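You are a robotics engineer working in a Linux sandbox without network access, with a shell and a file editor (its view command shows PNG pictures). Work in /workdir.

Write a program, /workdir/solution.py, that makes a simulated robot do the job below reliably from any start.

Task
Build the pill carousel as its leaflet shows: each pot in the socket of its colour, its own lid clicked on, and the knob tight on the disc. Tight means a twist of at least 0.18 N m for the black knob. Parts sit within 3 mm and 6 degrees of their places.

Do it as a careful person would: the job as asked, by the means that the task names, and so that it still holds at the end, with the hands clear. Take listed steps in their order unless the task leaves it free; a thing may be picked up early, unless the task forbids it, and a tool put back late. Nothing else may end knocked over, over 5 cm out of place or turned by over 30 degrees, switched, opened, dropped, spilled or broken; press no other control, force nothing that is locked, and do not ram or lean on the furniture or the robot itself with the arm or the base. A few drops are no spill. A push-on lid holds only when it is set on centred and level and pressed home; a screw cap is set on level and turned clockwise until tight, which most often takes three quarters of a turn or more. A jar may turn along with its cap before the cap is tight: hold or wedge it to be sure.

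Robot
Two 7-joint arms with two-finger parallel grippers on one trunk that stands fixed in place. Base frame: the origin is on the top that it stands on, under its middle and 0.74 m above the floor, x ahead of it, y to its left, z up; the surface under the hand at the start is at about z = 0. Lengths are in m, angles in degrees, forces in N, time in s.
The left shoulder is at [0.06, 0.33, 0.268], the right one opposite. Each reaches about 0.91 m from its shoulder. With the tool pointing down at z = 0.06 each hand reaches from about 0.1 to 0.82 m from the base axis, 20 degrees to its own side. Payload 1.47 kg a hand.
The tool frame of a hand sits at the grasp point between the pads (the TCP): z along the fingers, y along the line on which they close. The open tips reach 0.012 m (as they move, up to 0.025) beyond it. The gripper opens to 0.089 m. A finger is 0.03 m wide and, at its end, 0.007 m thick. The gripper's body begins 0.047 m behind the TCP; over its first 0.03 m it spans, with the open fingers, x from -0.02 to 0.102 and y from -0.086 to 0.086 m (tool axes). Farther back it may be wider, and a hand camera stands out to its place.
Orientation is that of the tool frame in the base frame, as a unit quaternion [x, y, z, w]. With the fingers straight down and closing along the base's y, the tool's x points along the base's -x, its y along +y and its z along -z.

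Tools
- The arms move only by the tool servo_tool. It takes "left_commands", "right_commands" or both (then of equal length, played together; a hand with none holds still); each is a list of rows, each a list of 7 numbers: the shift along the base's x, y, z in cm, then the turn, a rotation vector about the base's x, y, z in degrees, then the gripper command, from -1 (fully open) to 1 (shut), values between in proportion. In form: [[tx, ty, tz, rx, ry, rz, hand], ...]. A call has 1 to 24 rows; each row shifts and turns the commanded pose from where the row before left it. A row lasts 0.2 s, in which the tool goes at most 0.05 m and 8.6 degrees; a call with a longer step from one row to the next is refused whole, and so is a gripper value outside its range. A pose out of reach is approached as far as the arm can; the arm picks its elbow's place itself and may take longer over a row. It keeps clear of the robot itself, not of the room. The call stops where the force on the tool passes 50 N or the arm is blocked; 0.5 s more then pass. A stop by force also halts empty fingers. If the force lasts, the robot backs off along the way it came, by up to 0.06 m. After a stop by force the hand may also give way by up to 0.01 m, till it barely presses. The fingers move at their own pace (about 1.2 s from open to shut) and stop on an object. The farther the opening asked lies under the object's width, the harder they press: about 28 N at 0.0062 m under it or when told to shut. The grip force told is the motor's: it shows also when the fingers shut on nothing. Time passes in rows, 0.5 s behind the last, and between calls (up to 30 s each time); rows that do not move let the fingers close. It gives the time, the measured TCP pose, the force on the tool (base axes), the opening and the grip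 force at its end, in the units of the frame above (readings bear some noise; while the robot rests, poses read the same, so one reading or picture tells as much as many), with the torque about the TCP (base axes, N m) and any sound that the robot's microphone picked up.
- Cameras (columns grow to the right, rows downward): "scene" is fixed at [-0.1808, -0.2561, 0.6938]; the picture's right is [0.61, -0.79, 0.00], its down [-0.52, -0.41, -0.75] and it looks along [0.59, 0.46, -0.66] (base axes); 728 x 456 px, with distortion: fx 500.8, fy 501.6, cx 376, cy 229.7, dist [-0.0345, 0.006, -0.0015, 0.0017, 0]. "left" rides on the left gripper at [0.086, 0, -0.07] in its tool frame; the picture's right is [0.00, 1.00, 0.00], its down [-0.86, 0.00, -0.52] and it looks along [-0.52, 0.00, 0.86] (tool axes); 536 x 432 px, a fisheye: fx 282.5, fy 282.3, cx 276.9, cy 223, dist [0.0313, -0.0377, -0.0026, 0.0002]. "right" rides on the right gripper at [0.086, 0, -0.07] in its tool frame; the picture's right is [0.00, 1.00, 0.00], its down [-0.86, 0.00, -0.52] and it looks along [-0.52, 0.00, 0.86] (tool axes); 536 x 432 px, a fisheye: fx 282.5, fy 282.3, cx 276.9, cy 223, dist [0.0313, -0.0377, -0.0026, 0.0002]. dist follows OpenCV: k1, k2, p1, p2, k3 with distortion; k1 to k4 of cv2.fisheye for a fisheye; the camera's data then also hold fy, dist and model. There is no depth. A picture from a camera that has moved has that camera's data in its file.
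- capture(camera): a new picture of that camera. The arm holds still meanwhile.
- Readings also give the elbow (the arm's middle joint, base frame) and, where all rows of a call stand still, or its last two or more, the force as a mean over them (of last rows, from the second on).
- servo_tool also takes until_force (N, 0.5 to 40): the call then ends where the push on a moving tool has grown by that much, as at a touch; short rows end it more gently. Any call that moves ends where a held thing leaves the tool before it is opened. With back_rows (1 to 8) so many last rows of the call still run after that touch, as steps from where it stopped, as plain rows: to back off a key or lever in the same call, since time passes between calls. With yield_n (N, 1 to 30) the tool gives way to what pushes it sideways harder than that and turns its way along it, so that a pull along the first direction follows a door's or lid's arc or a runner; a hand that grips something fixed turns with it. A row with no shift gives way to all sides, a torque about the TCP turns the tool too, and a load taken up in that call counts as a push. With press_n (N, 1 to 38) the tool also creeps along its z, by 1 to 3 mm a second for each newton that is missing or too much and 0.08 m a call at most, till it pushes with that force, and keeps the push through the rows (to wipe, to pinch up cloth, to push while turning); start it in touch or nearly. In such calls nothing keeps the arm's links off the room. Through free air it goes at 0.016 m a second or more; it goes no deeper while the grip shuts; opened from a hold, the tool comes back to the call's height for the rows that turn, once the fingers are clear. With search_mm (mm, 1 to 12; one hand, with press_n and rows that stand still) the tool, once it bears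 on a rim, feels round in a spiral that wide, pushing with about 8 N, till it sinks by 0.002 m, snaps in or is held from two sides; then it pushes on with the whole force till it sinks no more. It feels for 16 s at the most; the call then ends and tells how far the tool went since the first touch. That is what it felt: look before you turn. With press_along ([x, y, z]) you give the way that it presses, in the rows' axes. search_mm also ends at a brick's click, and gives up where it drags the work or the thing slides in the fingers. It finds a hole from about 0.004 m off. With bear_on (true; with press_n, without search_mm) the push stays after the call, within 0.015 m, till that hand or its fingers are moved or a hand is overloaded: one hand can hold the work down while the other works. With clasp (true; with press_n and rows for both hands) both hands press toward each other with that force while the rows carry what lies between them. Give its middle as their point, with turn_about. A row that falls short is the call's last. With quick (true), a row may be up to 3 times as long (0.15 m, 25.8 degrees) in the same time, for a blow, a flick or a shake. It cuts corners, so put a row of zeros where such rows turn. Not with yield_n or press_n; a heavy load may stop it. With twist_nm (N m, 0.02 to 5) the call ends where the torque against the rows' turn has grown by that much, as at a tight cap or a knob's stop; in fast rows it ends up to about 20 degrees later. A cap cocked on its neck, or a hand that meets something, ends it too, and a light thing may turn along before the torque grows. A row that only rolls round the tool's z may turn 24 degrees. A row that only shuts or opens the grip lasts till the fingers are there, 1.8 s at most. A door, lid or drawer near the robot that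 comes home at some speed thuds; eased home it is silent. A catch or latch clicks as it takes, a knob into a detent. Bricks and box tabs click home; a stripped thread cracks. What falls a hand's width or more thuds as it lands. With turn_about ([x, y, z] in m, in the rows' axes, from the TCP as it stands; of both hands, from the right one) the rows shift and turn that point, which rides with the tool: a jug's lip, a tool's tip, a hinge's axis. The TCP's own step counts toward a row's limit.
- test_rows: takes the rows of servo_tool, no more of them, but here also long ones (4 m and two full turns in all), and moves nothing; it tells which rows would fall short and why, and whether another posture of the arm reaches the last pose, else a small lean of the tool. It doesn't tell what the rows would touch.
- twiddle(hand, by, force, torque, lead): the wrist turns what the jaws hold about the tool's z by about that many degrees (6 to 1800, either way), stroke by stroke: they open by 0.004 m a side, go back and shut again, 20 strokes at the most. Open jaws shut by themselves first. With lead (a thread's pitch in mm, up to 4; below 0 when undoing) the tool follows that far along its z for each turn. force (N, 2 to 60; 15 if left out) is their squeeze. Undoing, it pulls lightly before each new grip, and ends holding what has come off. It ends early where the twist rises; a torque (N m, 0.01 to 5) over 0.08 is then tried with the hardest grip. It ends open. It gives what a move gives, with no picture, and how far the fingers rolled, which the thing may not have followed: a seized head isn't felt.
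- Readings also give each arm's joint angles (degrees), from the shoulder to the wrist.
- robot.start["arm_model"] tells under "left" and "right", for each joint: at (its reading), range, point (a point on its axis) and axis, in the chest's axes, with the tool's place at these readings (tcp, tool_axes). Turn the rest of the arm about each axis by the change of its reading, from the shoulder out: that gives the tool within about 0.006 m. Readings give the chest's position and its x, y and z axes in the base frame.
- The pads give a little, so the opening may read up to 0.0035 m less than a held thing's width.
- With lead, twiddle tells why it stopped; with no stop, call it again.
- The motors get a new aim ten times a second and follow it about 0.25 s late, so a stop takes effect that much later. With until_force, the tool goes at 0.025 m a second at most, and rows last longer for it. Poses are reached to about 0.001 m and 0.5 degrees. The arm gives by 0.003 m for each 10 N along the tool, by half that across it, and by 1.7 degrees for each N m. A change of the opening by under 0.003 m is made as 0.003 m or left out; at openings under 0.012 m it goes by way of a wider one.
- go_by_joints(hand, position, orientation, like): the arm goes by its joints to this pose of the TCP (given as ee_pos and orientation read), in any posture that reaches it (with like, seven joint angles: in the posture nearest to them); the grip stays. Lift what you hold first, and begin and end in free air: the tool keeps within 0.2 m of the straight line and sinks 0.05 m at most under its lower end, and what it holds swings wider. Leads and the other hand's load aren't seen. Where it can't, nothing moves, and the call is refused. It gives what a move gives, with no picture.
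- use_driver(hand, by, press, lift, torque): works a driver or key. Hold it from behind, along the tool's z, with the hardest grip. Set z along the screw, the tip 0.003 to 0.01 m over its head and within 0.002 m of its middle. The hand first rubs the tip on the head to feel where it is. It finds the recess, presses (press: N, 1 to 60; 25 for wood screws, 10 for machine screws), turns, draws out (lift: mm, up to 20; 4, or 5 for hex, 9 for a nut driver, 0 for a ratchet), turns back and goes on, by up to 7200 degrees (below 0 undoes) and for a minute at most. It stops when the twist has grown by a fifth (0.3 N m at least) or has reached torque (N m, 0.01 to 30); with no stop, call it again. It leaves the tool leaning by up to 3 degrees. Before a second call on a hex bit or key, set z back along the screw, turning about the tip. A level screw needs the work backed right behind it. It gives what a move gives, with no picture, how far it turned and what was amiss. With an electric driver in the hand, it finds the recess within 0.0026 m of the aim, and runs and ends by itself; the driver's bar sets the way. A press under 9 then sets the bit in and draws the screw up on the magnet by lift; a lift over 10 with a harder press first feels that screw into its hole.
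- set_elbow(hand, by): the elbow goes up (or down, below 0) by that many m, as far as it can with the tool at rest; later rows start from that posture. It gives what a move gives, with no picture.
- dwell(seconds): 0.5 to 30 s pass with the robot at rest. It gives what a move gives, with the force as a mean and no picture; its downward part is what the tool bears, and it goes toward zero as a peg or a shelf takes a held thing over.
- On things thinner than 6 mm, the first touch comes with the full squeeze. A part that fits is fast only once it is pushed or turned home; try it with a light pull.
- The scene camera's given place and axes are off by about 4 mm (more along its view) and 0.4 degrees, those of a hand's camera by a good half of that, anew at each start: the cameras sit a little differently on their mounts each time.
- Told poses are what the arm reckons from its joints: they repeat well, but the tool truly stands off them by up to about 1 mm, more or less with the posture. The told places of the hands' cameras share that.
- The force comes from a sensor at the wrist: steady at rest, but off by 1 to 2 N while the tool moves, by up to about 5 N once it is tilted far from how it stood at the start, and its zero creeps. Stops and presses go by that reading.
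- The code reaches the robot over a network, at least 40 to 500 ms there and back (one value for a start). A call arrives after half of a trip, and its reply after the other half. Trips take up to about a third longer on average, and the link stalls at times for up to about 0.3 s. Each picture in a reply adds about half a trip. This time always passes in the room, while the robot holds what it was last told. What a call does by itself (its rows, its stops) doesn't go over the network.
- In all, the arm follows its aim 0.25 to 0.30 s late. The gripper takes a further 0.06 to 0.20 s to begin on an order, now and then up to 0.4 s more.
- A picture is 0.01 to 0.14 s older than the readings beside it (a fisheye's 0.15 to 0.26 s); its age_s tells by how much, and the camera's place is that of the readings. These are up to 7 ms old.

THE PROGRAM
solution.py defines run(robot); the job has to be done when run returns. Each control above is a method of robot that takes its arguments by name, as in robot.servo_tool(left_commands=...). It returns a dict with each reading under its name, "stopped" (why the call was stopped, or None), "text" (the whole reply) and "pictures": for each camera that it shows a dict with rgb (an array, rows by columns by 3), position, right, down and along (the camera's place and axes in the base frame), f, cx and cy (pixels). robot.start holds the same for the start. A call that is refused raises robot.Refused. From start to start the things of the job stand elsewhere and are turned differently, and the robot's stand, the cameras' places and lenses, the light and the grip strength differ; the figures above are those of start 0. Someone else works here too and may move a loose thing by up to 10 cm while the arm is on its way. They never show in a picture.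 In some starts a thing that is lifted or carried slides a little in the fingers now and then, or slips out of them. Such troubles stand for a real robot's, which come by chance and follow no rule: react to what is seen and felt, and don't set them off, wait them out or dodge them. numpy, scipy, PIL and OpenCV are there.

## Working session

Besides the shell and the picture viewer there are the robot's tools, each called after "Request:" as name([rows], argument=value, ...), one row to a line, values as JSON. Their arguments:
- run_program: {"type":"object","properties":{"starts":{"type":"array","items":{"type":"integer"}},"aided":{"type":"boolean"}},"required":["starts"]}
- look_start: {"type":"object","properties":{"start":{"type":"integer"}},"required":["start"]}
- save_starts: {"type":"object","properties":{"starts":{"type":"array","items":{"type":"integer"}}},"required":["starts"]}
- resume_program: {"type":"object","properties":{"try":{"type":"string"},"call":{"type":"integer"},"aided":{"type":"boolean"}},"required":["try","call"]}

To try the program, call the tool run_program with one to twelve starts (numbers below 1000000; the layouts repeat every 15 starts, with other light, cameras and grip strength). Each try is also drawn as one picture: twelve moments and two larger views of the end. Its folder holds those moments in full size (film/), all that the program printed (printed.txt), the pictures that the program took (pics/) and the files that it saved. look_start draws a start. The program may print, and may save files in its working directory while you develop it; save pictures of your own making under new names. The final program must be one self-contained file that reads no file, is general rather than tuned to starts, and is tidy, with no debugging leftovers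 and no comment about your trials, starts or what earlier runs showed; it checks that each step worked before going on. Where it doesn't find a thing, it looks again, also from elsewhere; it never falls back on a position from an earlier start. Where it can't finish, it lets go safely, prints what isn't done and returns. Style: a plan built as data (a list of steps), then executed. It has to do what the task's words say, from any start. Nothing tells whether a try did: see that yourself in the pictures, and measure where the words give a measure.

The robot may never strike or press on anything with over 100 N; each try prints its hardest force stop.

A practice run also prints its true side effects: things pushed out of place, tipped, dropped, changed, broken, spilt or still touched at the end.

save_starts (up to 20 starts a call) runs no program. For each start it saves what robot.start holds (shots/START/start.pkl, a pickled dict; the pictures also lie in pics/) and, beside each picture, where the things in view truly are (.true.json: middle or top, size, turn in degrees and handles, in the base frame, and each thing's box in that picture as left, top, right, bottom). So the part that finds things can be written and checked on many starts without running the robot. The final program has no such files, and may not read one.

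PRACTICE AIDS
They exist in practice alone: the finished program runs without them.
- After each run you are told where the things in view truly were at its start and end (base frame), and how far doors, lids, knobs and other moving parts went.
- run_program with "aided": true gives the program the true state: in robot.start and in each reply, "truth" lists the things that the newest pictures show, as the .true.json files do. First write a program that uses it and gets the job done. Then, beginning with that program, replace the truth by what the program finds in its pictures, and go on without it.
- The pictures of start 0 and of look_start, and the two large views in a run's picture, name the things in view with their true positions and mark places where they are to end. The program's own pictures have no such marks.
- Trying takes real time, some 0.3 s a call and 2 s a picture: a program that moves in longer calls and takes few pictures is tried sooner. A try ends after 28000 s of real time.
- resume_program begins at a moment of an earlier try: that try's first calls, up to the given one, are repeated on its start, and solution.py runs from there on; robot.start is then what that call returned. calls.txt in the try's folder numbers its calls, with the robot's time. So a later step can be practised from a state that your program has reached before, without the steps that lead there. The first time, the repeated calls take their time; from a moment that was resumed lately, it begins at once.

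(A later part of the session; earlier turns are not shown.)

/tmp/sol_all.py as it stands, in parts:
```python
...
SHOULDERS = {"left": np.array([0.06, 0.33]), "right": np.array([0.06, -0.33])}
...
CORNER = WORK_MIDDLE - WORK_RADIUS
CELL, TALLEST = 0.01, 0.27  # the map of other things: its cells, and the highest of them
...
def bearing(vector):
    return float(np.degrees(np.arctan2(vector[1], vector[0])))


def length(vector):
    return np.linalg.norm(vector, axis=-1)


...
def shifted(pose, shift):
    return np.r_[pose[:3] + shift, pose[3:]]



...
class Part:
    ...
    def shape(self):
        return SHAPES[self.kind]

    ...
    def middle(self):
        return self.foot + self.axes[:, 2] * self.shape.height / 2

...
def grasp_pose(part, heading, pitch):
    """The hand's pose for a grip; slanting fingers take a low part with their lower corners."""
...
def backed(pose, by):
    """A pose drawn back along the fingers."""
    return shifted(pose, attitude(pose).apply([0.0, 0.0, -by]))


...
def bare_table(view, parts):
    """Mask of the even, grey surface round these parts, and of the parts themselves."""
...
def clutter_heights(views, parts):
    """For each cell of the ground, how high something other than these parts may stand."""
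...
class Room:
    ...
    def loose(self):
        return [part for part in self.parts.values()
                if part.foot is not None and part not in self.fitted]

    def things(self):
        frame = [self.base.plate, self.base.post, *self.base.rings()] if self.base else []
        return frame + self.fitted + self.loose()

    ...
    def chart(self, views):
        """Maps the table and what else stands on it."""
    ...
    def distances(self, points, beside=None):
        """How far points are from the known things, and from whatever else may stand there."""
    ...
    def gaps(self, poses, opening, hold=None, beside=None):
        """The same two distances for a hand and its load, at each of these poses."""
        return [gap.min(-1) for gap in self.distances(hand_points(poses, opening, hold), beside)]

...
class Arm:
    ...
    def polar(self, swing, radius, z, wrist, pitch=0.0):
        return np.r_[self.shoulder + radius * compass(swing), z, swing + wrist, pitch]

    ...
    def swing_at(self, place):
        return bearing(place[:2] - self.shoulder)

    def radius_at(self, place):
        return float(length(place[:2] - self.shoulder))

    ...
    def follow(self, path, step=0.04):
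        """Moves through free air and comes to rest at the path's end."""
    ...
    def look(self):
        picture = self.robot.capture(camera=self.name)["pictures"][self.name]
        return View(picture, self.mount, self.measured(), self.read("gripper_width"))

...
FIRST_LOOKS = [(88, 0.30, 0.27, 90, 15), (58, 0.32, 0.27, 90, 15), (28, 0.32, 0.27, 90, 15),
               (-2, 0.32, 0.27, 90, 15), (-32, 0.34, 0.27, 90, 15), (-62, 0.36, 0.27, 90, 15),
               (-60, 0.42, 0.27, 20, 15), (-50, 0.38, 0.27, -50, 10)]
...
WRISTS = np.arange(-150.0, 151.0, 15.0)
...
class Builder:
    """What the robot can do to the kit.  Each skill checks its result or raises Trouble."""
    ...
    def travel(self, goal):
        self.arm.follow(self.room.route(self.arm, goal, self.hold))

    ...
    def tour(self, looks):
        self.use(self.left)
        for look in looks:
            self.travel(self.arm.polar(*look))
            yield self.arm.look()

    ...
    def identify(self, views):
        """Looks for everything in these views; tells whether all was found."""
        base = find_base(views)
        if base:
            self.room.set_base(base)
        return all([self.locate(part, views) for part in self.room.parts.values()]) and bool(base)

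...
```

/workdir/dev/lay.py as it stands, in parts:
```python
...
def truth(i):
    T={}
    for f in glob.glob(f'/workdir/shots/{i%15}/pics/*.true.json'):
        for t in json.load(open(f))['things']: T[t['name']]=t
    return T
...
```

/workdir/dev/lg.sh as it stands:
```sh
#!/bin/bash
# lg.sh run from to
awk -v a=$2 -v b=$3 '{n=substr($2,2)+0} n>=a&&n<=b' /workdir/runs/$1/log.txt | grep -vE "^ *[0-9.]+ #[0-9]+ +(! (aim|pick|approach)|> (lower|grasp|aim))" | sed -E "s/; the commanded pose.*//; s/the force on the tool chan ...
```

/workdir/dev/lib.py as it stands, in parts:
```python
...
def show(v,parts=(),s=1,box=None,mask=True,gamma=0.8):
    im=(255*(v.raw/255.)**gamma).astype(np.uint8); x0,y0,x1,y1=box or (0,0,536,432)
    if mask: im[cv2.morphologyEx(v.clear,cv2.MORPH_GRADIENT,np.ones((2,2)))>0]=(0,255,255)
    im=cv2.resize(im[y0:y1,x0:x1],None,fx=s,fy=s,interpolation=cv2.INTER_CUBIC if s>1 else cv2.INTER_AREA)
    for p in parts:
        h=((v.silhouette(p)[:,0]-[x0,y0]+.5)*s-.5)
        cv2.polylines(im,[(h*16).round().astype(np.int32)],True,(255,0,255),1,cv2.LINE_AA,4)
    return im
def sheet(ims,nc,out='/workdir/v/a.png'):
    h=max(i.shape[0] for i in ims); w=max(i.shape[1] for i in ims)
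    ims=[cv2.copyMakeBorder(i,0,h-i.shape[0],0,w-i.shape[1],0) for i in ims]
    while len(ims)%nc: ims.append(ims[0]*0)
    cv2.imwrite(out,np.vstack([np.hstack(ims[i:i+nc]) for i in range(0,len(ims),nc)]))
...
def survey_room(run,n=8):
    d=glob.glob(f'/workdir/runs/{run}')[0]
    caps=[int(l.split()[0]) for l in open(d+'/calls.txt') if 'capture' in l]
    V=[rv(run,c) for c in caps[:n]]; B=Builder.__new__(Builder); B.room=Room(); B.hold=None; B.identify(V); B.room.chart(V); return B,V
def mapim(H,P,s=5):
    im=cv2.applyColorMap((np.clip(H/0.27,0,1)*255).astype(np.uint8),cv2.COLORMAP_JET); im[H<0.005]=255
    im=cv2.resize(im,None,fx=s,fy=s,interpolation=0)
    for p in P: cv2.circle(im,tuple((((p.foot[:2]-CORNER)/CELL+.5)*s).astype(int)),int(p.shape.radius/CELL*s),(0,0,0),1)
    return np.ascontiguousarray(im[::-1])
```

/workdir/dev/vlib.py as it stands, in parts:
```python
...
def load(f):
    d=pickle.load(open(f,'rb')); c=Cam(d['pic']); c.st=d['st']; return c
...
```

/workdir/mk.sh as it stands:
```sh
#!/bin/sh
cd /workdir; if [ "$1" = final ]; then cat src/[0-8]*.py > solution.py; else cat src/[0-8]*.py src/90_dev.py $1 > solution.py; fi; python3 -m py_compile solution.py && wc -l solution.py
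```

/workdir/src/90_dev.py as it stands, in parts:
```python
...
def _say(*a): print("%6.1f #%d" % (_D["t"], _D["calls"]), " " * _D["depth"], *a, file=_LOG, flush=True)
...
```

View /workdir/start0/pics/000_scene.png

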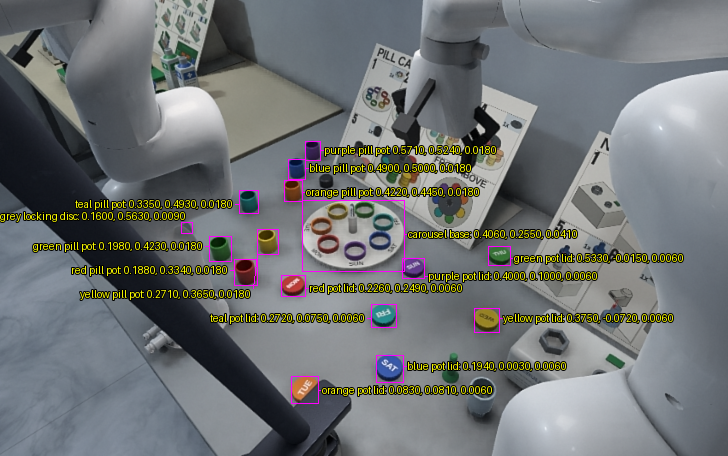

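```bash
cd /workdir && dev/lg.sh 013_start2 226 238 200; echo ....; dev/lg.sh 013_start2 275 283 260; echo ....;  dev/lg.sh 013_start0 213 220 220;  echo ...; dev/lg.sh 013_start0 296 345 170
```

```text
 460.8 #227 . servo 18 [0.302,0.3875,0.0956] F [-0.5,-0.1,0.6] Tz 0.0 w 0.042 27.0 ez 0.531 
 460.8 #227 < approach [ 0.3198 0.3661 0.0668 -52.0073 0.161 ] [(0,6.1)] [ 7.908 0.262 0.067 -59.915 0.161] J[ 11 -37 -30 170 -24 46 -49]
 460.8 #228 . capture TRUTH teal pot lid [0.302,0.387,0.075] 0 
 460.8 #228 fit [ 0.46 0.43 -0.99 0. 6.01 0. ] 0.91
 460.8 #228 fit [-0.19 0.28 -0.33 0. 0. 0. ] 0.90
 460.8 #228 < measure_hold View = None lid [-0.0397 -0.1653 25.8368] pitch 0.4
 460.8 #228 fit [-0.1 0.45 0.27 0.06] 0.97
 460.8 #228 < measure_base View = True [0.2736 0.3201] 250.95
 460.8 #228 fit [ 0.02 0.03 -0.16 0. 0. 0. ] 0.97
 460.8 #228 < measure teal pot@[0.32 0.367 0.012] = True teal pot@[0.3201 0.367 0.012 ]
 460.8 #228 < aim = [ 0.3198 0.367 0.0661 -52.0073 0.4094] 
 463.7 #229 . servo 6 [0.3192,0.3671,0.0801] F [-0.4,0.3,0.2] Tz 0.0 w 0.042 27.6 ez 0.546 
 466.0 #230 . servo 8 {uf: 4.0} [0.3199,0.3675,0.067] F [-0.5,0.0,1.0] Tz 0.0 w 0.042 27.8 ez 0.553 stopped in row 7 : TOUCH
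 466.0 #230 < lower = 0.0009 
 467.5 #231 . servo 1 [0.3199,0.3675,0.0669] F [-0.5,0.3,0.8] Tz 0.0 w 0.0521 0.1 ez 0.553 
 469.1 #232 . servo 3 [0.3198,0.3668,0.0848] F [-0.6,0.5,0.3] Tz -0.01 w 0.0521 0.2 ez 0.5451 
 471.1 #233 . servo 1 [0.3198,0.3668,0.0847] F [-0.6,0.2,0.6] Tz 0.0 w 0.0148 0.1 ez 0.5458 
 472.9 #234 . servo 6 {uf: 4.0} [0.3209,0.3681,0.0778] F [-0.4,-0.1,1.3] Tz 0.0 w 0.0148 0.0 ez 0.5488 stopped in row 5 : TOUCH
 475.2 #235 . servo 3 {'press_n': 22.0} [0.3228,0.3684,0.0757] F [-4.8,0.3,20.6] Tz -0.02 w 0.0176 1.2 ez 0.5509 heard: snap
 476.5 #236 . servo 4 [0.3199,0.3677,0.0928] F [-0.3,0.3,0.7] Tz 0.0 w 0.0143 0.1 ez 0.5429 stopped in row 3 : the held thing left the tool
 476.5 #236 ! fit_lid Trouble('stopped in row 3 : the held thing left the tool
 476.5 #236 > recover 
 477.8 #237 . servo 1 [0.3201,0.3678,0.0927] F [-0.3,0.3,0.3] Tz 0.0 w 0.0224 0.0 ez 0.5431 
 479.8 #238 . servo 5 [0.3198,0.3676,0.133] F [-0.8,0.3,0.4] Tz 0.0 w 0.0224 0.1 ez 0.5269 
 479.8 #238 > fit_lid blue lid@[ 0.35 0.1488 -0. ]
 479.8 #238 > pick blue lid@[ 0.35 0.1488 -0. ]
....
 550.9 #275 . servo 1 [0.309,0.2648,0.0917] F [-0.6,0.0,0.4] Tz 0.0 w 0.0232 0.0 ez 0.5451 
 552.7 #276 . servo 4 [0.3086,0.2644,0.1318] F [-0.3,0.4,0.4] Tz -0.01 w 0.0232 0.1 ez 0.531 
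 552.7 #276 > fit_lid green lid@[ 0.1609 0.1643 -0. ]
 552.7 #276 > pick green lid@[ 0.1609 0.1643 -0. ]
 555.8 #278 . servo 8 [0.161,0.1645,0.0813] F [-0.4,0.2,0.4] Tz 0.0 w 0.0633 0.0 ez 0.4951 
 555.8 #278 < approach [ 0.1609 0.1643 0.0262 -133.6591 0. ] [(0,3.5)] [-58.659 0.194 0.026 -75. 0. ] J[ 52 -50 12 181 12 49 -82]
 555.8 #279 . capture TRUTH purple pill pot [0.309,0.264,0.03] 0 ; purple pot lid [0.309,0.264,0.045] 0 
 555.8 #279 fit [ 1.56 -4.47 -0.12 0. 0. 0. ] 1.00
 555.8 #279 < measure green lid@[ 0.1609 0.1643 -0. ] = True green lid@[ 0.1624 0.1599 -0. ]
 558.6 #280 . servo 13 {uf: 6.0} [0.162,0.1596,0.0627] F [-0.4,0.2,0.4] Tz 0.01 w 0.0633 0.0 ez 0.513 left hand out of reach,approached as far as the arm can: row 6 (row 6: the arm would meet the robot's body; short by 0.005 m and 0.0 degrees)
 558.6 #280 ! grasp Trouble('the left arm fell short of a pose')
 558.6 #280 ! fit_lid Trouble('the left arm fell short of a pose')
 558.6 #280 > recover 
 560.0 #281 . servo 1 [0.162,0.1595,0.0627] F [-0.5,0.6,0.5] Tz 0.01 w 0.0711 0.0 ez 0.513 
 561.9 #282 . servo 5 [0.1622,0.1596,0.1023] F [-0.2,0.4,0.3] Tz 0.0 w 0.0711 0.1 ez 0.4797 
 561.9 #282 > fit_lid orange lid@[ 0.1458 0.0729 -0. ]
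 561.9 #282 > move_base [ 0.0005 -0.0008 0. ],-105.0000
 561.9 #282 > look_at_base 
....
 464.5 #213 . servo 4 [0.2726,0.0742,0.0618] F [0.3,0.6,-0.4] Tz 0.0 w 0.0416 26.8 ez 0.5652 
 467.6 #215 . servo 9 [0.4622,0.2478,0.0967] F [0.1,0.6,-0.4] Tz 0.0 w 0.034 0.1 ez 0.56 stopped in row 9 : the held thing left the tool
 467.6 #215 ! fit_lid Trouble('stopped in row 9 : the held thing left the tool
 467.6 #215 > recover 
 468.9 #216 . servo 1 [0.4621,0.2477,0.0966] F [0.2,0.8,-0.2] Tz 0.01 w 0.034 0.1 ez 0.56 
 470.8 #217 . servo 4 [0.4621,0.2479,0.137] F [0.1,0.8,-0.5] Tz 0.0 w 0.034 0.0 ez 0.564 
 470.8 #217 > fit_lid blue lid@[ 0.1914 0.0022 -0. ]
 470.8 #217 > pick blue lid@[ 0.1914 0.0022 -0. ]
 474.9 #219 . servo 12 [0.1911,0.0023,0.0809] F [0.3,0.8,-0.4] Tz 0.01 w 0.0639 0.2 ez 0.5648 
 474.9 #219 < approach [ 0.1914 0.0022 0.0262 21.8444 0. ] [(0,0.1)] [-68.156 0.353 0.026 90. 0. ] J[ 45 -7 24 152 5 35 86]
 474.9 #220 . capture TRUTH teal pot lid [0.43,0.195,0.013] 22 
 474.9 #220 fit [2.38 1.03 0.41 0. 0. 0. ] 0.97
 474.9 #220 < measure blue lid@[ 0.1914 0.0022 -0. ] = True blue lid@[ 0.1938 0.0033 -0. ]
...
 626.6 #296 . capture 
 626.6 #296 < locate teal lid@None,list = True teal lid@[ 0.4294 0.1926 -0. ] tilt 0
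 633.2 #298 . servo 20 [0.4257,0.2152,0.0793] F [0.4,0.3,-0.5] Tz -0.02 w 0.0637 0.1 ez 0.5627 
 633.2 #298 < approach [ 0.4292 0.1941 0.0301 99.5992 -23. ] [(0,8.6)] [-20.208 0.393 0.03 119.807 -23. ] J[ 28 -3 -18 150 42 31 74]
 633.2 #299 . capture 
 633.2 #299 fit [0. 0. 0. 0. 0. 0.] 0.00
 633.2 #299 < measure teal lid@[ 0.4294 0.1926 -0. ] = False teal lid@[ 0.4294 0.1926 -0. ]
 633.2 #299 < locate teal lid@[ 0.4294 0.1926 -0. ],list = False teal lid@None tilt 0
 633.2 #299 > search teal lid@None,[ 0.4294 0.1926 -0. ]
 637.6 #301 . servo 10 [0.4229,0.1736,0.1984] F [0.0,0.4,-0.3] Tz 0.0 w 0.0637 0.1 ez 0.5661 
 637.6 #301 < approach [ 0.4225 0.1739 0.2 66.6945 6. ] [(0,0.5)] [-23.306 0.395 0.2 90. 6. ] J[ 25 -12 1 135 -7 58 97]
 637.6 #302 . capture 
 637.6 #302 < locate teal lid@None,list = True teal lid@[ 0.4289 0.1933 -0. ] tilt 0
 642.0 #304 . servo 10 [0.4263,0.2088,0.0812] F [0.3,0.3,-0.3] Tz 0.0 w 0.0637 0.0 ez 0.5628 
 642.0 #304 < approach [ 0.4287 0.1944 0.0292 99.6654 -15. ] [(0,9.0)] [-20.196 0.393 0.029 119.861 -15. ] J[ 27 -3 -13 150 26 30 92]
 642.0 #305 . capture 
 642.0 #305 fit [-3.13 1.05 -0.03 0. 0. 0. ] 0.69
 642.0 #305 < measure teal lid@[ 0.4289 0.1933 -0. ] = True teal lid@[ 0.4258 0.1943 -0. ]
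 645.9 #306 . servo 12 {uf: 6.0} [0.4245,0.1979,0.0433] F [-0.7,-0.8,1.8] Tz 0.1 w 0.0637 0.0 ez 0.556 stopped in row 10 : TOUCH
 647.9 #307 . servo 5 [0.4227,0.209,0.083] F [0.2,0.3,-0.5] Tz 0.0 w 0.0637 0.1 ez 0.5638 
 647.9 #307 < grasp = False 
 651.7 #309 . servo 10 [0.4212,0.1458,0.0688] F [0.4,0.9,-0.5] Tz 0.02 w 0.0637 0.1 ez 0.514 
 651.7 #309 < approach [ 0.4249 0.1854 0.0297 84.6503 45. ] [(0,9.0)] [-21.617 0.393 0.03 106.267 45. ] J[ 45 24 -1 118 -35 73 151]
 651.7 #310 . capture 
 651.7 #310 fit [4.76 1.82 1.37 0. 0. 0. ] 0.54
 651.7 #310 < measure teal lid@[ 0.4258 0.1943 -0. ] = False teal lid@[ 0.4258 0.1943 -0. ]
 651.7 #310 < locate teal lid@[ 0.4258 0.1943 -0. ],list = False teal lid@None tilt 0
 651.7 #310 > search teal lid@None,[ 0.4258 0.1943 -0. ]
 655.9 #312 . servo 10 [0.4184,0.1756,0.2008] F [0.2,0.6,-0.3] Tz 0.01 w 0.0637 0.0 ez 0.5651 
 655.9 #312 < approach [ 0.4188 0.1756 0.2 66.7156 6. ] [(0,0.5)] [-23.284 0.391 0.2 90. 6. ] J[ 40 -14 -13 136 -10 58 100]
 655.9 #313 . capture 
 655.9 #313 < locate teal lid@None,list = True teal lid@[ 0.4289 0.1933 -0. ] tilt 0
 660.5 #315 . servo 10 [0.4263,0.2085,0.0828] F [0.2,0.3,-0.2] Tz 0.0 w 0.0637 0.1 ez 0.5639 
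 660.5 #315 < approach [ 0.4288 0.1944 0.0292 99.673 -15. ] [(0,9.0)] [-20.188 0.393 0.029 119.861 -15. ] J[ 42 -4 -28 150 25 29 92]
 660.5 #316 . capture 
 660.5 #316 fit [-2.43 0.49 -0.02 0. 0. 0. ] 0.88
 660.5 #316 < measure teal lid@[ 0.4289 0.1933 -0. ] = True teal lid@[ 0.4265 0.1938 -0. ]
 664.4 #317 . servo 13 {uf: 6.0} [0.4256,0.1976,0.0428] F [0.0,0.5,0.9] Tz 0.03 w 0.0637 0.0 ez 0.5558 stopped in row 11 : TOUCH
 666.5 #318 . servo 5 [0.4243,0.2089,0.0825] F [0.3,0.3,-0.5] Tz 0.0 w 0.0637 0.1 ez 0.5639 
 666.5 #318 < grasp = False 
 670.3 #320 . servo 10 [0.4213,0.1458,0.0692] F [0.3,0.8,-0.3] Tz 0.01 w 0.0637 0.1 ez 0.513 
 670.3 #320 < approach [ 0.4257 0.1849 0.0297 84.6169 45. ] [(0,9.0)] [-21.648 0.393 0.03 106.264 45. ] J[ 58 25 -14 119 -30 71 146]
 670.3 #321 . capture 
 670.3 #321 fit [4.39 2.09 1.3 0. 0. 0. ] 0.58
 670.3 #321 < measure teal lid@[ 0.4265 0.1938 -0. ] = False teal lid@[ 0.4265 0.1938 -0. ]
 670.3 #321 < locate teal lid@[ 0.4265 0.1938 -0. ],list = False teal lid@None tilt 0
 670.3 #321 > search teal lid@None,[ 0.4265 0.1938 -0. ]
 674.6 #323 . servo 10 [0.4196,0.1749,0.2006] F [0.3,0.5,-0.4] Tz 0.0 w 0.0637 0.0 ez 0.5629 
 674.6 #323 < approach [ 0.4196 0.1751 0.2 66.6887 6. ] [(0,0.5)] [-23.311 0.392 0.2 90. 6. ] J[ 57 -14 -29 135 -15 60 103]
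 674.6 #324 . capture 
 674.6 #324 < locate teal lid@None,list = True teal lid@[ 0.429 0.1935 -0. ] tilt 0
 674.6 #324 ! fit_lid Trouble('the teal lid could not be gripped')
 674.6 #324 > recover 
 677.0 #325 . servo 1 [0.4194,0.1749,0.2006] F [0.2,0.5,-0.4] Tz 0.0 w 0.0715 0.1 ez 0.5629 
 677.0 #325 > fit_lid teal lid@[ 0.429 0.1935 -0. ]
 677.0 #325 > pick teal lid@[ 0.429 0.1935 -0. ]
 680.9 #327 . servo 10 [0.4269,0.2082,0.0822] F [0.2,0.3,-0.3] Tz 0.0 w 0.0637 0.1 ez 0.5629 
 680.9 #327 < approach [ 0.4288 0.1946 0.0292 99.6976 -15. ] [(0,9.0)] [-20.164 0.393 0.029 119.861 -15. ] J[ 60 -5 -46 150 22 29 95]
 680.9 #328 . capture 
 680.9 #328 fit [-2.46 -0.07 -0. 0. 0. 0. ] 1.00
 680.9 #328 < measure teal lid@[ 0.429 0.1935 -0. ] = True teal lid@[ 0.4265 0.1934 -0. ]
 684.8 #329 . servo 13 {uf: 6.0} [0.4249,0.1981,0.0428] F [0.5,0.4,-0.5] Tz -0.02 w 0.0637 0.1 ez 0.555 stopped in row 11 : TOUCH
 686.8 #330 . servo 5 [0.4233,0.2083,0.082] F [0.3,0.2,-0.5] Tz 0.0 w 0.0637 0.1 ez 0.5631 
 686.8 #330 < grasp = False 
 690.6 #332 . servo 10 [0.4215,0.1456,0.0687] F [0.4,0.6,-0.4] Tz 0.01 w 0.0637 0.1 ez 0.5061 
 690.6 #332 < approach [ 0.4257 0.1845 0.0297 84.5626 45. ] [(0,9.0)] [-21.701 0.394 0.03 106.264 45. ] J[ 76 28 -34 120 -21 67 140]
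 690.6 #333 . capture 
 690.6 #333 fit [4.62 2.6 1.12 0. 0. 0. ] 0.51
 690.6 #333 < measure teal lid@[ 0.4265 0.1934 -0. ] = False teal lid@[ 0.4265 0.1934 -0. ]
 690.6 #333 < locate teal lid@[ 0.4265 0.1934 -0. ],list = False teal lid@None tilt 0
 690.6 #333 > search teal lid@None,[ 0.4265 0.1934 -0. ]
 694.9 #335 . servo 10 [0.4193,0.1755,0.1999] F [0.2,0.5,-0.5] Tz 0.0 w 0.0637 0.1 ez 0.5551 
 694.9 #335 < approach [ 0.4195 0.1747 0.2 66.6356 6. ] [(0,0.5)] [-23.364 0.392 0.2 90. 6. ] J[ 79 -20 -49 135 -24 62 111]
 694.9 #336 . capture 
 694.9 #336 < locate teal lid@None,list = True teal lid@[ 0.429 0.1929 -0. ] tilt 0
 699.4 #338 . servo 10 [0.4249,0.2156,0.0811] F [0.3,0.2,-0.2] Tz 0.0 w 0.0637 0.1 ez 0.53 
 699.4 #338 < approach [ 0.4288 0.1944 0.0301 99.62 -23. ] [(0,8.9)] [-20.187 0.393 0.03 119.807 -23. ] J[ 89 -27 -86 153 -12 24 113]
 699.4 #339 . capture 
 699.4 #339 fit [0. 0. 0. 0. 0. 0.] 0.00
 699.4 #339 < measure teal lid@[ 0.429 0.1929 -0. ] = False teal lid@[ 0.429 0.1929 -0. ]
 699.4 #339 < locate teal lid@[ 0.429 0.1929 -0. ],list = False teal lid@None tilt 0
 699.4 #339 > search teal lid@None,[ 0.429 0.1929 -0. ]
 703.7 #341 . servo 10 [0.4217,0.1737,0.2005] F [0.3,0.7,-0.4] Tz 0.0 w 0.0637 0.1 ez 0.556 
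 703.7 #341 < approach [ 0.4221 0.1742 0.2 66.7117 6. ] [(0,0.5)] [-23.288 0.394 0.2 90. 6. ] J[ 80 -20 -50 134 -24 62 110]
 703.7 #342 . capture 
 703.7 #342 < locate teal lid@None,list = True teal lid@[ 0.429 0.1934 -0. ] tilt 0
 708.3 #344 . servo 10 [0.4259,0.2084,0.082] F [0.3,0.2,-0.2] Tz 0.0 w 0.0637 0.0 ez 0.55 
 708.3 #344 < approach [ 0.4288 0.1945 0.0292 99.682 -15. ] [(0,9.0)] [-20.179 0.393 0.029 119.861 -15. ] J[ 91 -18 -81 151 -7 27 115]
 708.3 #345 . capture 
 708.3 #345 fit [-2.77 0.46 -0.02 0. 0. 0. ] 0.88
 708.3 #345 < measure teal lid@[ 0.429 0.1934 -0. ] = True teal lid@[ 0.4262 0.1938 -0. ]
```

```bash
cd /workdir && cat dev/lay.py; python3 -c "
import json
for t in json.load(open('shots/7/pics/000_scene.true.json')) if isinstance(json.load(open('shots/7/pics/000_scene.true.json')),list) else json.load(open('shots/7/pics/000_scene.true.json')).items(): print(t)
" | grep -v "pill pot\|pot lid" | cut -c1-300; ls shots/7/pics; head -c 1500 runs/011_start0/calls.txt; ls runs/011_start0 runs/011_start0/pics | head -50
```

```text
import json,glob,numpy as np,cv2
COL={'red':(0,0,230),'orange':(0,130,255),'yellow':(0,210,230),'green':(0,170,0),'teal':(170,170,0),'blue':(230,60,0),'purple':(200,0,150)}
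def truth(i):
    T={}
    for f in glob.glob(f'/workdir/shots/{i%15}/pics/*.true.json'):
        for t in json.load(open(f))['things']: T[t['name']]=t
    return T
if __name__=='__main__':
  ims=[]
  for i in range(15):
    T=truth(i); s=380; im=np.full((400,330,3),255,np.uint8)
    P=lambda x,y:(int((x+0.1)*s),int((0.78-y)*s))
    for c,r in (((0.06,0.33),0.063),((0,0),0.05)): cv2.circle(im,P(*c),int(r*s),(0,0,0),-1)
    cv2.circle(im,P(0.06,0.33),int(.2*s),(200,200,200),1); cv2.circle(im,P(0.06,-0.33),int(.72*s),(200,200,255),1)
    for n,t in T.items():
        c=t['centre']; col=COL.get(n.split()[0],(120,120,120))
        if 'pill pot' in n: cv2.circle(im,P(*c[:2]),int(.018*s),col,2)
        elif 'lid' in n and c[1]<0.8: cv2.circle(im,P(*c[:2]),int(.021*s),col,-1)
        elif 'carousel base' in n or 'disc' in n: cv2.circle(im,P(*c[:2]),int(t['size'][0]/2*s),(90,90,90),1)
        elif t['size'][0]<0.6:
            b=cv2.boxPoints(((0,0),(t['size'][0],t['size'][1]),t['yaw']))+c[:2]
            cv2.polylines(im,[np.array([P(*p) for p in b])],True,(0,0,0),1)
    b=np.array(T['carousel base']['centre'][:2])
    print(i,b,round(np.linalg.norm(b-[.06,.33]),3),round(np.linalg.norm(b-[.06,-.33]),3),sum('pill pot' in n for n in T),sum('lid' in n and T[n]['centre'][1]<.8 for n in T))
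    cv2.putText(im,str(i),(5,20),0,0.7,(0,0,0),2); ims.append(cv2.copyMakeBorder(im,1,1,1,1,0))
  cv2.imwrite('/workdir/v/a.png',np.vstack([np.hstack(ims[i:i+5]) for i in (0,5,10)]))
  print([(n,t['size']) for n,t in T.items() if t['centre'][1]<0.8 and 'pot' not in n and 'lid' not in n])
('time_s', 0.0)
000_left.json
000_left.png
000_left.true.json
000_right.json
000_right.png
000_right.true.json
000_scene.json
000_scene.png
000_scene.true.json
1 2.0 s servo_tool
2 5.5 s servo_tool
3 7.8 s servo_tool
4 8.2 s capture
5 11.0 s servo_tool
6 11.5 s capture
7 14.2 s servo_tool
8 14.6 s capture
9 17.3 s servo_tool
10 18.9 s set_elbow
11 19.3 s capture
12 22.1 s servo_tool
13 24.0 s set_elbow
14 24.5 s capture
15 27.2 s servo_tool
16 27.6 s capture
17 28.3 s capture
18 31.7 s servo_tool
19 32.2 s capture
20 36.3 s servo_tool
21 36.8 s capture
22 40.9 s servo_tool
23 41.3 s capture
runs/011_start0:
calls.txt
film
film.png
pics
printed.txt
solution.py

runs/011_start0/pics:
000_left.json
000_left.png
000_right.json
000_right.png
000_scene.json
000_scene.png
005_left.json
005_left.png
008_left.json
008_left.png
010_left.json
010_left.png
014_left.json
014_left.png
018_left.json
018_left.png
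020_left.json
020_left.png
021_scene.json
021_scene.png
023_left.json
023_left.png
026_left.json
026_left.png
028_left.json
028_left.png
```

```bash
cd /workdir/dev && cat > t10.py <<'E'
from lib import *
ims=[]
for run in ('013_start4','013_start7'):
    B,V=survey_room(run)
    for v in V[4:8]:
        m=bare_table(v,B.room.things()); im=show(v,mask=False); im[m>0]=(im[m>0]*0.6+np.array([0,80,0])).astype(np.uint8); ims.append(cv2.resize(im,None,fx=0.8,fy=0.8,interpolation=cv2.INTER_AREA))
sheet(ims,4)
E
python3 t10.py
```

```text
(no output)
```

View /workdir/v/a.png

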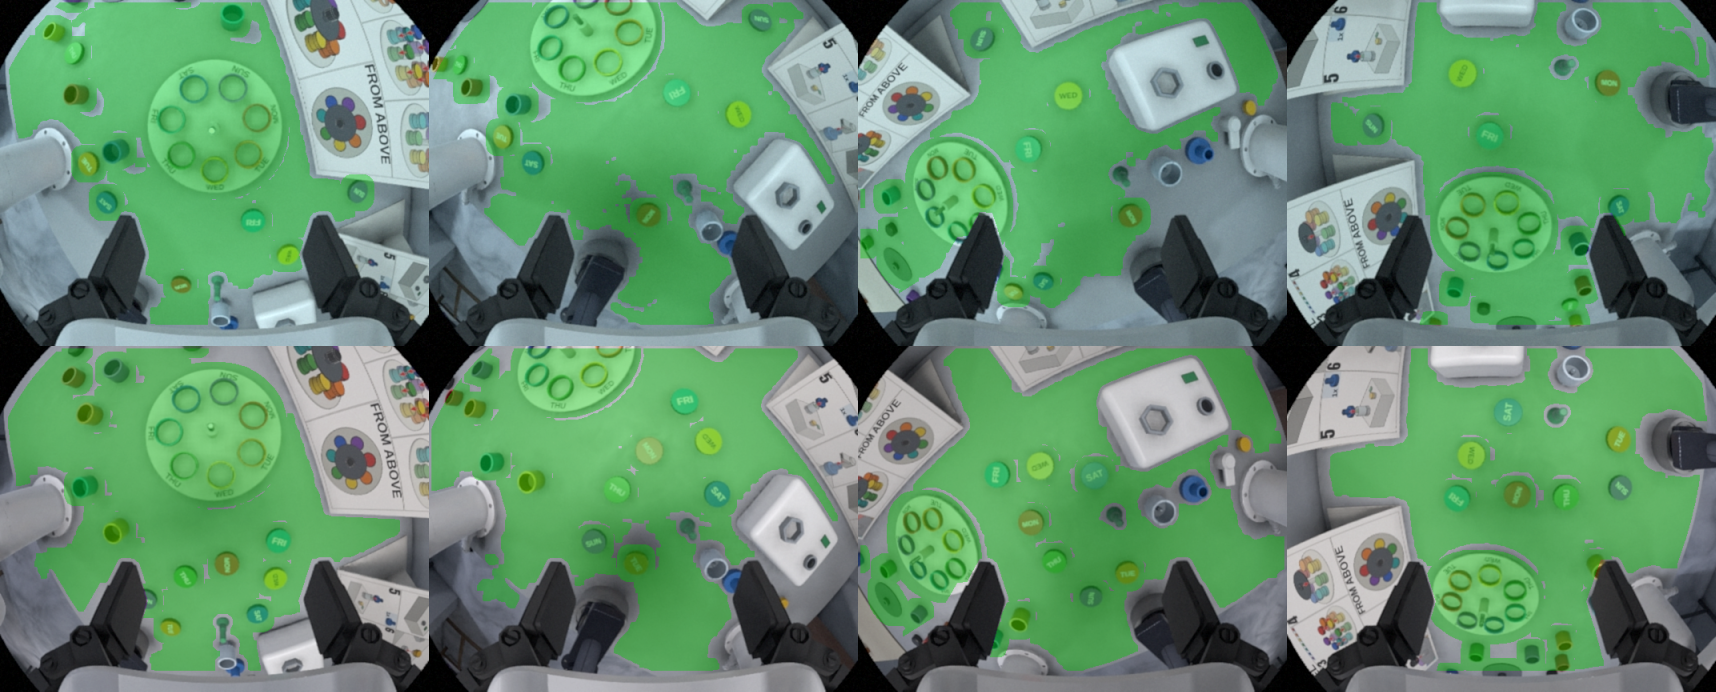

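```bash
cd /workdir/dev && cat > t11.py <<'E'
from lib import *
ims=[]
for run,L,key in (('013_start4',4,'purple'),('013_start7',7,'blue')):
    B,V=survey_room(run)
    H=clutter_heights(V,B.room.things()); s=14
    im=mapim(H,B.room.things(),s)[::-1].copy()
    for n,t in truth(L).items():
        if 'pot' in n or t['size'][0]>0.6 or t['centre'][1]>0.8: continue
        print(n,t['centre'],t['size'],t['yaw'],t.get('tilt'))
        b=cv2.boxPoints(((0,0),(t['size'][0],t['size'][1]),t['yaw']))+t['centre'][:2]
        cv2.polylines(im,[(((b-CORNER)/CELL+.5)*s).astype(np.int32)],True,(0,0,0),2)
    P=lambda x,y:(((np.array([x,y])-CORNER)/CELL+.5)*s).astype(int)
    a,b=P(0.1,-0.32),P(0.7,0.2)
    ims.append(im[a[1]:b[1],a[0]:b[0]][::-1])
    part=B.room.parts['lid',key]
    sw=bearing(part.foot[:2]-SHOULDERS['left'])
    for pitch in (0,):
      for w in WRISTS[::1]:
        p=grasp_pose(part,sw+w,pitch); k,o=B.room.gaps(np.array([backed(p,b) for b in (0.055,0.025,0)]),0.064,beside=part.middle)
        print(w,round(sw+w),(o*1000).round(),end=' | ')
    print()
sheet(ims,2)
E
python3 t11.py
```

```text
carousel base [0.36, 0.195, 0.041] [0.212, 0.212, 0.082] -108.0 0
grey locking disc [0.372, 0.538, 0.009] [0.112, 0.112, 0.017] 81.0 0
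-150.0 -188 [-16. -16. -16.] | -135.0 -173 [-11. -11. -11.] | -120.0 -158 [-10. -10. -10.] | -105.0 -143 [-25. -25. -25.] | -90.0 -128 [-43. -43. -43.] | -75.0 -113 [-50. -50. -50.] | -60.0 -98 [-51. -51. -51.] | -45.0 -83 [-34. -34. -34.] | -30.0 -68 [-24. -24. -24.] | -15.0 -53 [-30. -30. -30.] | 0.0 -38 [-28. -28. -28.] | 15.0 -23 [-27. -27. -27.] | 30.0 -8 [-16. -16. -16.] | 45.0 7 [-26. -26. -26.] | 60.0 22 [-48. -48. -48.] | 75.0 37 [-68. -68. -68.] | 90.0 52 [-67. -67. -67.] | 105.0 67 [-62. -62. -62.] | 120.0 82 [-43. -43. -43.] | 135.0 97 [-18. -18. -18.] | 150.0 112 [-24. -24. -24.] | 
carousel base [0.393, 0.248, 0.041] [0.212, 0.212, 0.082] -99.0 0
grey locking disc [0.417, 0.539, 0.009] [0.112, 0.112, 0.017] 60.0 0
-150.0 -211 [-11. -11. -11.] | -135.0 -196 [-16. -16. -16.] | -120.0 -181 [-22. -22. -22.] | -105.0 -166 [-25. -25. -25.] | -90.0 -151 [-28. -28. -28.] | -75.0 -136 [-12. -13. -13.] | -60.0 -121 [-15. -15. -15.] | -45.0 -106 [-10. -10. -13.] | -30.0 -91 [-26. -26. -26.] | -15.0 -76 [-30. -31. -36.] | 0.0 -61 [-30. -33. -39.] | 15.0 -46 [-17. -21. -28.] | 30.0 -31 [-11. -11. -11.] | 45.0 -16 [-16. -16. -16.] | 60.0 -1 [-22. -22. -22.] | 75.0 14 [-25. -25. -25.] | 90.0 29 [-28. -28. -28.] | 105.0 44 [-12. -13. -13.] | 120.0 59 [-15. -15. -15.] | 135.0 74 [ 4.  4. -9.] | 150.0 89 [11.  6. -9.] | 
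```

View /workdir/v/a.png

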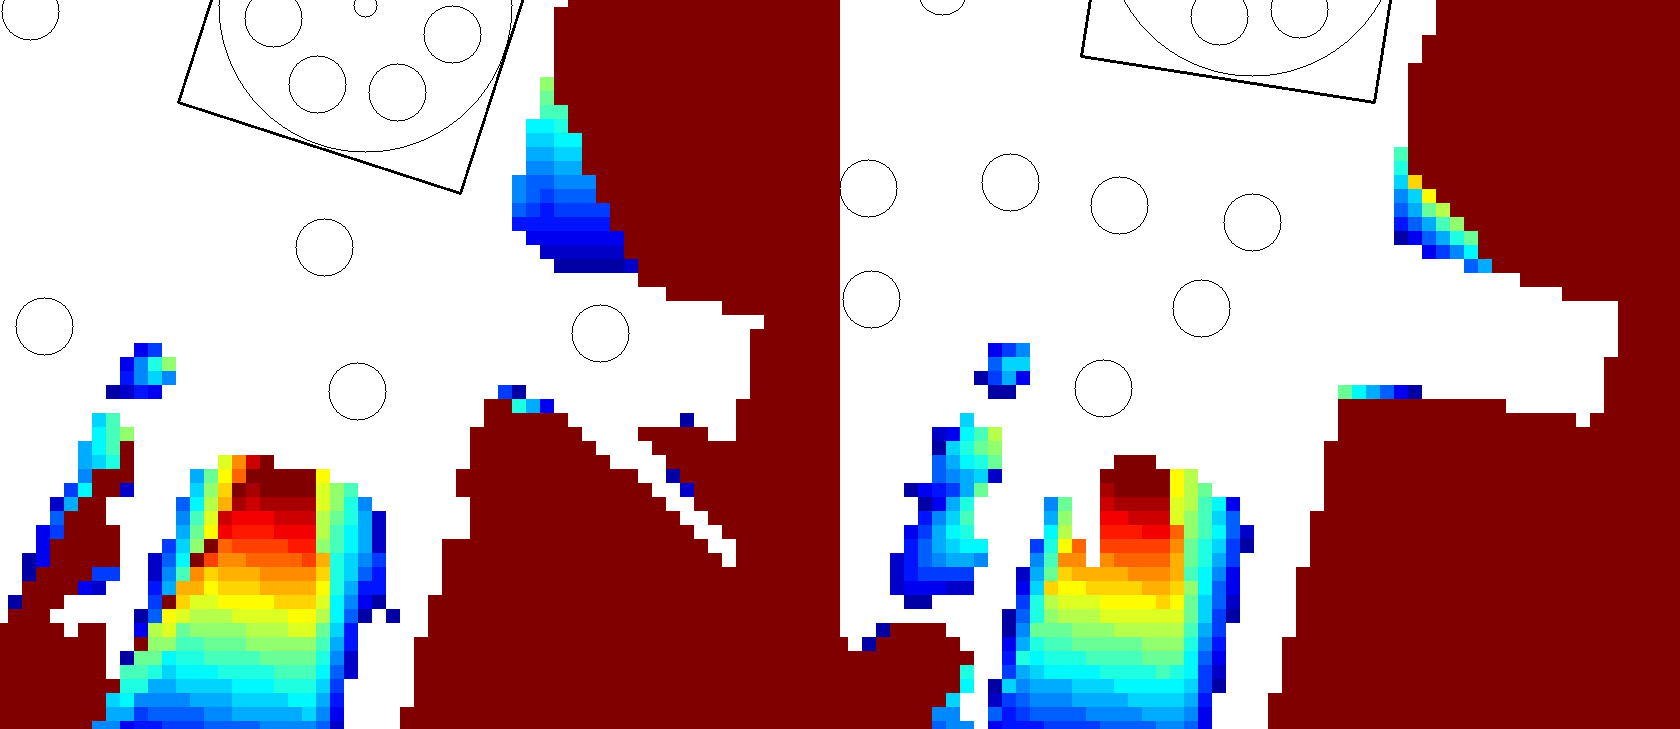

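```bash
cd /workdir && cat > dev/x_stereo.py <<'E'
def _run(robot):
    B = Builder(robot)
    views = list(B.tour(FIRST_LOOKS)); B.identify(views); B.room.chart(views)
    arm = B.left
    parts = sorted(B.room.loose(), key=lambda p: B.room.distances(p.middle[None])[1][0] - p.shape.radius)
    done = []
    for p in parts:
        d = B.room.distances(p.middle[None])[1][0]
        if d > 0.11 or len(done) >= 3: break
        if any(length(p.foot - q) < 0.1 for q in done): continue
        done.append(p.foot)
        pose = arm.polar(arm.swing_at(p.foot), max(arm.radius_at(p.foot) - 0.1, 0.26), 0.26, 0, 15)
        B.travel(pose); arm.look(); _say("TRIPLE", p, p.foot, d)
        for s in ((-0.035, 0, 0), (0, 0.035, 0)):
            arm.follow([shifted(pose, s)]); arm.look()
E
./mk.sh dev/x_stereo.py
```

```text
1458 solution.py
```

Request:
run_program(starts=[4,7,0,5], aided=true)

```text
start 4: the program ran to its end; ended at 58 s after 35 calls; force stops 0; side effects: none; picture: runs/014_start4/film.png
truly, at the start (base frame, m): carousel base middle [0.36, 0.195, 0.041], turned -108.0 degrees; red pill pot middle [0.195, 0.38, 0.018], turned 149.0 degrees; orange pill pot middle [0.595, 0.492, 0.018], turned 125.0 degrees; yellow pill pot middle [0.21, 0.537, 0.018], turned 70.0 degrees; green pill pot middle [0.484, 0.575, 0.018], turned -10.0 degrees; teal pill pot middle [0.475, 0.329, 0.018], turned -105.0 degrees; blue pill pot middle [0.206, 0.253, 0.018], turned 75.0 degrees; purple pill pot middle [0.278, 0.585, 0.018], turned 39.0 degrees; grey locking disc middle [0.372, 0.538, 0.009], turned 81.0 degrees; red pot lid middle [0.133, -0.031, 0.006], turned 172.0 degrees; orange pot lid middle [0.137, 0.268, 0.006], turned 94.0 degrees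; yellow pot lid middle [0.353, -0.078, 0.006], turned -126.0 degrees; green pot lid middle [0.224, 0.459, 0.006], turned -90.0 degrees; teal pot lid middle [0.332, 0.025, 0.006], turned 148.0 degrees; blue pot lid middle [0.121, 0.192, 0.006], turned 106.0 degrees; purple pot lid middle [0.528, -0.037, 0.006], turned 122.0 degrees
truly, at the end (base frame, m): carousel base middle [0.36, 0.195, 0.041], turned -108.0 degrees; red pill pot middle [0.195, 0.38, 0.018], turned 149.0 degrees; orange pill pot middle [0.595, 0.492, 0.018], turned 125.0 degrees; yellow pill pot middle [0.21, 0.537, 0.018], turned 70.0 degrees; green pill pot middle [0.484, 0.575, 0.018], turned -10.0 degrees; teal pill pot middle [0.475, 0.329, 0.018], turned -105.0 degrees; blue pill pot middle [0.206, 0.253, 0.018], turned 75.0 degrees; purple pill pot middle [0.278, 0.585, 0.018], turned 39.0 degrees; grey locking disc middle [0.372, 0.538, 0.009], turned 81.0 degrees; red pot lid middle [0.133, -0.031, 0.006], turned 172.0 degrees; orange pot lid middle [0.137, 0.268, 0.006], turned 94.0 degrees; yellow pot lid middle [0.353, -0.078, 0.006], turned -126.0 degrees; green pot lid middle [0.224, 0.459, 0.006], turned -90.0 degrees; teal pot lid middle [0.332, 0.025, 0.006], turned 148.0 degrees; blue pot lid middle [0.121, 0.192, 0.006], turned 106.0 degrees; purple pot lid middle [0.528, -0.037, 0.006], turned 122.0 degrees
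sim 58 s, real 52 s, cpu 4, calls 35

start 7: the program ran to its end; ended at 60 s after 35 calls; force stops 0; side effects: none; picture: runs/014_start7/film.png
truly, at the start (base frame, m): carousel base middle [0.393, 0.248, 0.041], turned -99.0 degrees; red pill pot middle [0.251, 0.493, 0.018], turned -67.0 degrees; orange pill pot middle [0.245, 0.399, 0.018], turned 172.0 degrees; yellow pill pot middle [0.172, 0.207, 0.018], turned 159.0 degrees; green pill pot middle [0.452, 0.405, 0.018], turned 37.0 degrees; teal pill pot middle [0.168, 0.302, 0.018], turned -10.0 degrees; blue pill pot middle [0.558, 0.52, 0.018], turned 28.0 degrees; purple pill pot middle [0.323, 0.434, 0.018], turned 133.0 degrees; grey locking disc middle [0.417, 0.539, 0.009], turned 60.0 degrees; red pot lid middle [0.297, 0.053, 0.006], turned -118.0 degrees; orange pot lid middle [0.12, -0.014, 0.006], turned -123.0 degrees; yellow pot lid middle [0.355, -0.021, 0.006], turned 71.0 degrees; green pot lid middle [0.22, 0.07, 0.006], turned -95.0 degrees; teal pot lid middle [0.393, 0.041, 0.006], turned -48.0 degrees; blue pot lid middle [0.289, -0.075, 0.006], turned -108.0 degrees; purple pot lid middle [0.122, 0.068, 0.006], turned -45.0 degrees
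truly, at the end (base frame, m): carousel base middle [0.393, 0.248, 0.041], turned -99.0 degrees; red pill pot middle [0.251, 0.493, 0.018], turned -67.0 degrees; orange pill pot middle [0.245, 0.399, 0.018], turned 172.0 degrees; yellow pill pot middle [0.172, 0.207, 0.018], turned 159.0 degrees; green pill pot middle [0.452, 0.405, 0.018], turned 37.0 degrees; teal pill pot middle [0.168, 0.302, 0.018], turned -10.0 degrees; blue pill pot middle [0.558, 0.52, 0.018], turned 28.0 degrees; purple pill pot middle [0.323, 0.434, 0.018], turned 133.0 degrees; grey locking disc middle [0.417, 0.539, 0.009], turned 60.0 degrees; red pot lid middle [0.297, 0.053, 0.006], turned -118.0 degrees; orange pot lid middle [0.12, -0.014, 0.006], turned -123.0 degrees; yellow pot lid middle [0.355, -0.021, 0.006], turned 71.0 degrees; green pot lid middle [0.22, 0.07, 0.006], turned -95.0 degrees; teal pot lid middle [0.393, 0.041, 0.006], turned -48.0 degrees; blue pot lid middle [0.289, -0.075, 0.006], turned -108.0 degrees; purple pot lid middle [0.122, 0.068, 0.006], turned -45.0 degrees
sim 60 s, real 54 s, cpu 4, calls 35

start 0: the program ran to its end; ended at 60 s after 35 calls; force stops 0; side effects: none; picture: runs/014_start0/film.png
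truly, at the start (base frame, m): carousel base middle [0.406, 0.255, 0.041], turned 82.0 degrees; red pill pot middle [0.188, 0.334, 0.018], turned -114.0 degrees; orange pill pot middle [0.422, 0.445, 0.018], turned 86.0 degrees; yellow pill pot middle [0.271, 0.365, 0.018], turned -147.0 degrees; green pill pot middle [0.198, 0.423, 0.018], turned -140.0 degrees; teal pill pot middle [0.335, 0.493, 0.018], turned 120.0 degrees; blue pill pot middle [0.49, 0.5, 0.018], turned -59.0 degrees; purple pill pot middle [0.571, 0.524, 0.018], turned 34.0 degrees; grey locking disc middle [0.16, 0.563, 0.009], turned 144.0 degrees; red pot lid middle [0.226, 0.249, 0.006], turned 178.0 degrees; orange pot lid middle [0.083, 0.081, 0.006], turned 9.0 degrees; yellow pot lid middle [0.375, -0.072, 0.006], turned 97.0 degrees; green pot lid middle [0.533, -0.015, 0.006], turned -33.0 degrees; teal pot lid middle [0.272, 0.075, 0.006], turned 152.0 degrees; blue pot lid middle [0.194, 0.003, 0.006], turned -93.0 degrees; purple pot lid middle [0.4, 0.1, 0.006], turned -20.0 degrees
truly, at the end (base frame, m): carousel base middle [0.406, 0.255, 0.041], turned 82.0 degrees; red pill pot middle [0.188, 0.334, 0.018], turned -114.0 degrees; orange pill pot middle [0.422, 0.445, 0.018], turned 86.0 degrees; yellow pill pot middle [0.271, 0.365, 0.018], turned -147.0 degrees; green pill pot middle [0.198, 0.423, 0.018], turned -140.0 degrees; teal pill pot middle [0.335, 0.493, 0.018], turned 120.0 degrees; blue pill pot middle [0.49, 0.5, 0.018], turned -59.0 degrees; purple pill pot middle [0.571, 0.524, 0.018], turned 34.0 degrees; grey locking disc middle [0.16, 0.563, 0.009], turned 144.0 degrees; red pot lid middle [0.226, 0.249, 0.006], turned 178.0 degrees; orange pot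 lid middle [0.083, 0.081, 0.006], turned 9.0 degrees; yellow pot lid middle [0.375, -0.072, 0.006], turned 97.0 degrees; green pot lid middle [0.533, -0.015, 0.006], turned -33.0 degrees; teal pot lid middle [0.272, 0.075, 0.006], turned 152.0 degrees; blue pot lid middle [0.194, 0.003, 0.006], turned -93.0 degrees; purple pot lid middle [0.4, 0.1, 0.006], turned -20.0 degrees
sim 60 s, real 53 s, cpu 4, calls 35

start 5: the program ran to its end; ended at 50 s after 35 calls; force stops 0; side effects: none; picture: runs/014_start5/film.png
truly, at the start (base frame, m): carousel base middle [0.35, 0.24, 0.041], turned -99.0 degrees; red pill pot middle [0.44, 0.612, 0.018], turned -73.0 degrees; orange pill pot middle [0.455, 0.458, 0.018], turned -155.0 degrees; yellow pill pot middle [0.207, 0.113, 0.018], turned -17.0 degrees; green pill pot middle [0.533, 0.589, 0.018], turned -140.0 degrees; teal pill pot middle [0.292, 0.486, 0.018], turned -112.0 degrees; blue pill pot middle [0.427, 0.546, 0.018], turned 81.0 degrees; purple pill pot middle [0.39, 0.401, 0.018], turned 117.0 degrees; grey locking disc middle [0.316, 0.6, 0.009], turned -65.0 degrees; red pot lid middle [0.18, 0.335, 0.006], turned -4.0 degrees; orange pot lid middle [0.274, -0.041, 0.006], turned 23.0 degrees; yellow pot lid middle [0.341, -0.046, 0.006], turned -14.0 degrees; green pot lid middle [0.176, 0.228, 0.006], turned -59.0 degrees; teal pot lid middle [0.504, -0.005, 0.006], turned 158.0 degrees; blue pot lid middle [0.112, 0.057, 0.006], turned 109.0 degrees; purple pot lid middle [0.417, 0.043, 0.006], turned -98.0 degrees
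truly, at the end (base frame, m): carousel base middle [0.35, 0.24, 0.041], turned -99.0 degrees; red pill pot middle [0.44, 0.612, 0.018], turned -73.0 degrees; orange pill pot middle [0.455, 0.458, 0.018], turned -155.0 degrees; yellow pill pot middle [0.207, 0.113, 0.018], turned -17.0 degrees; green pill pot middle [0.533, 0.589, 0.018], turned -140.0 degrees; teal pill pot middle [0.292, 0.486, 0.018], turned -112.0 degrees; blue pill pot middle [0.427, 0.546, 0.018], turned 81.0 degrees; purple pill pot middle [0.39, 0.401, 0.018], turned 117.0 degrees; grey locking disc middle [0.316, 0.6, 0.009], turned -65.0 degrees; red pot lid middle [0.18, 0.335, 0.006], turned -4.0 degrees; orange pot lid middle [0.274, -0.041, 0.006], turned 23.0 degrees; yellow pot lid middle [0.341, -0.046, 0.006], turned -14.0 degrees; green pot lid middle [0.176, 0.228, 0.006], turned -59.0 degrees; teal pot lid middle [0.504, -0.005, 0.006], turned 158.0 degrees; blue pot lid middle [0.112, 0.057, 0.006], turned 109.0 degrees; purple pot lid middle [0.417, 0.043, 0.006], turned -98.0 degrees
sim 50 s, real 47 s, cpu 4, calls 35
```

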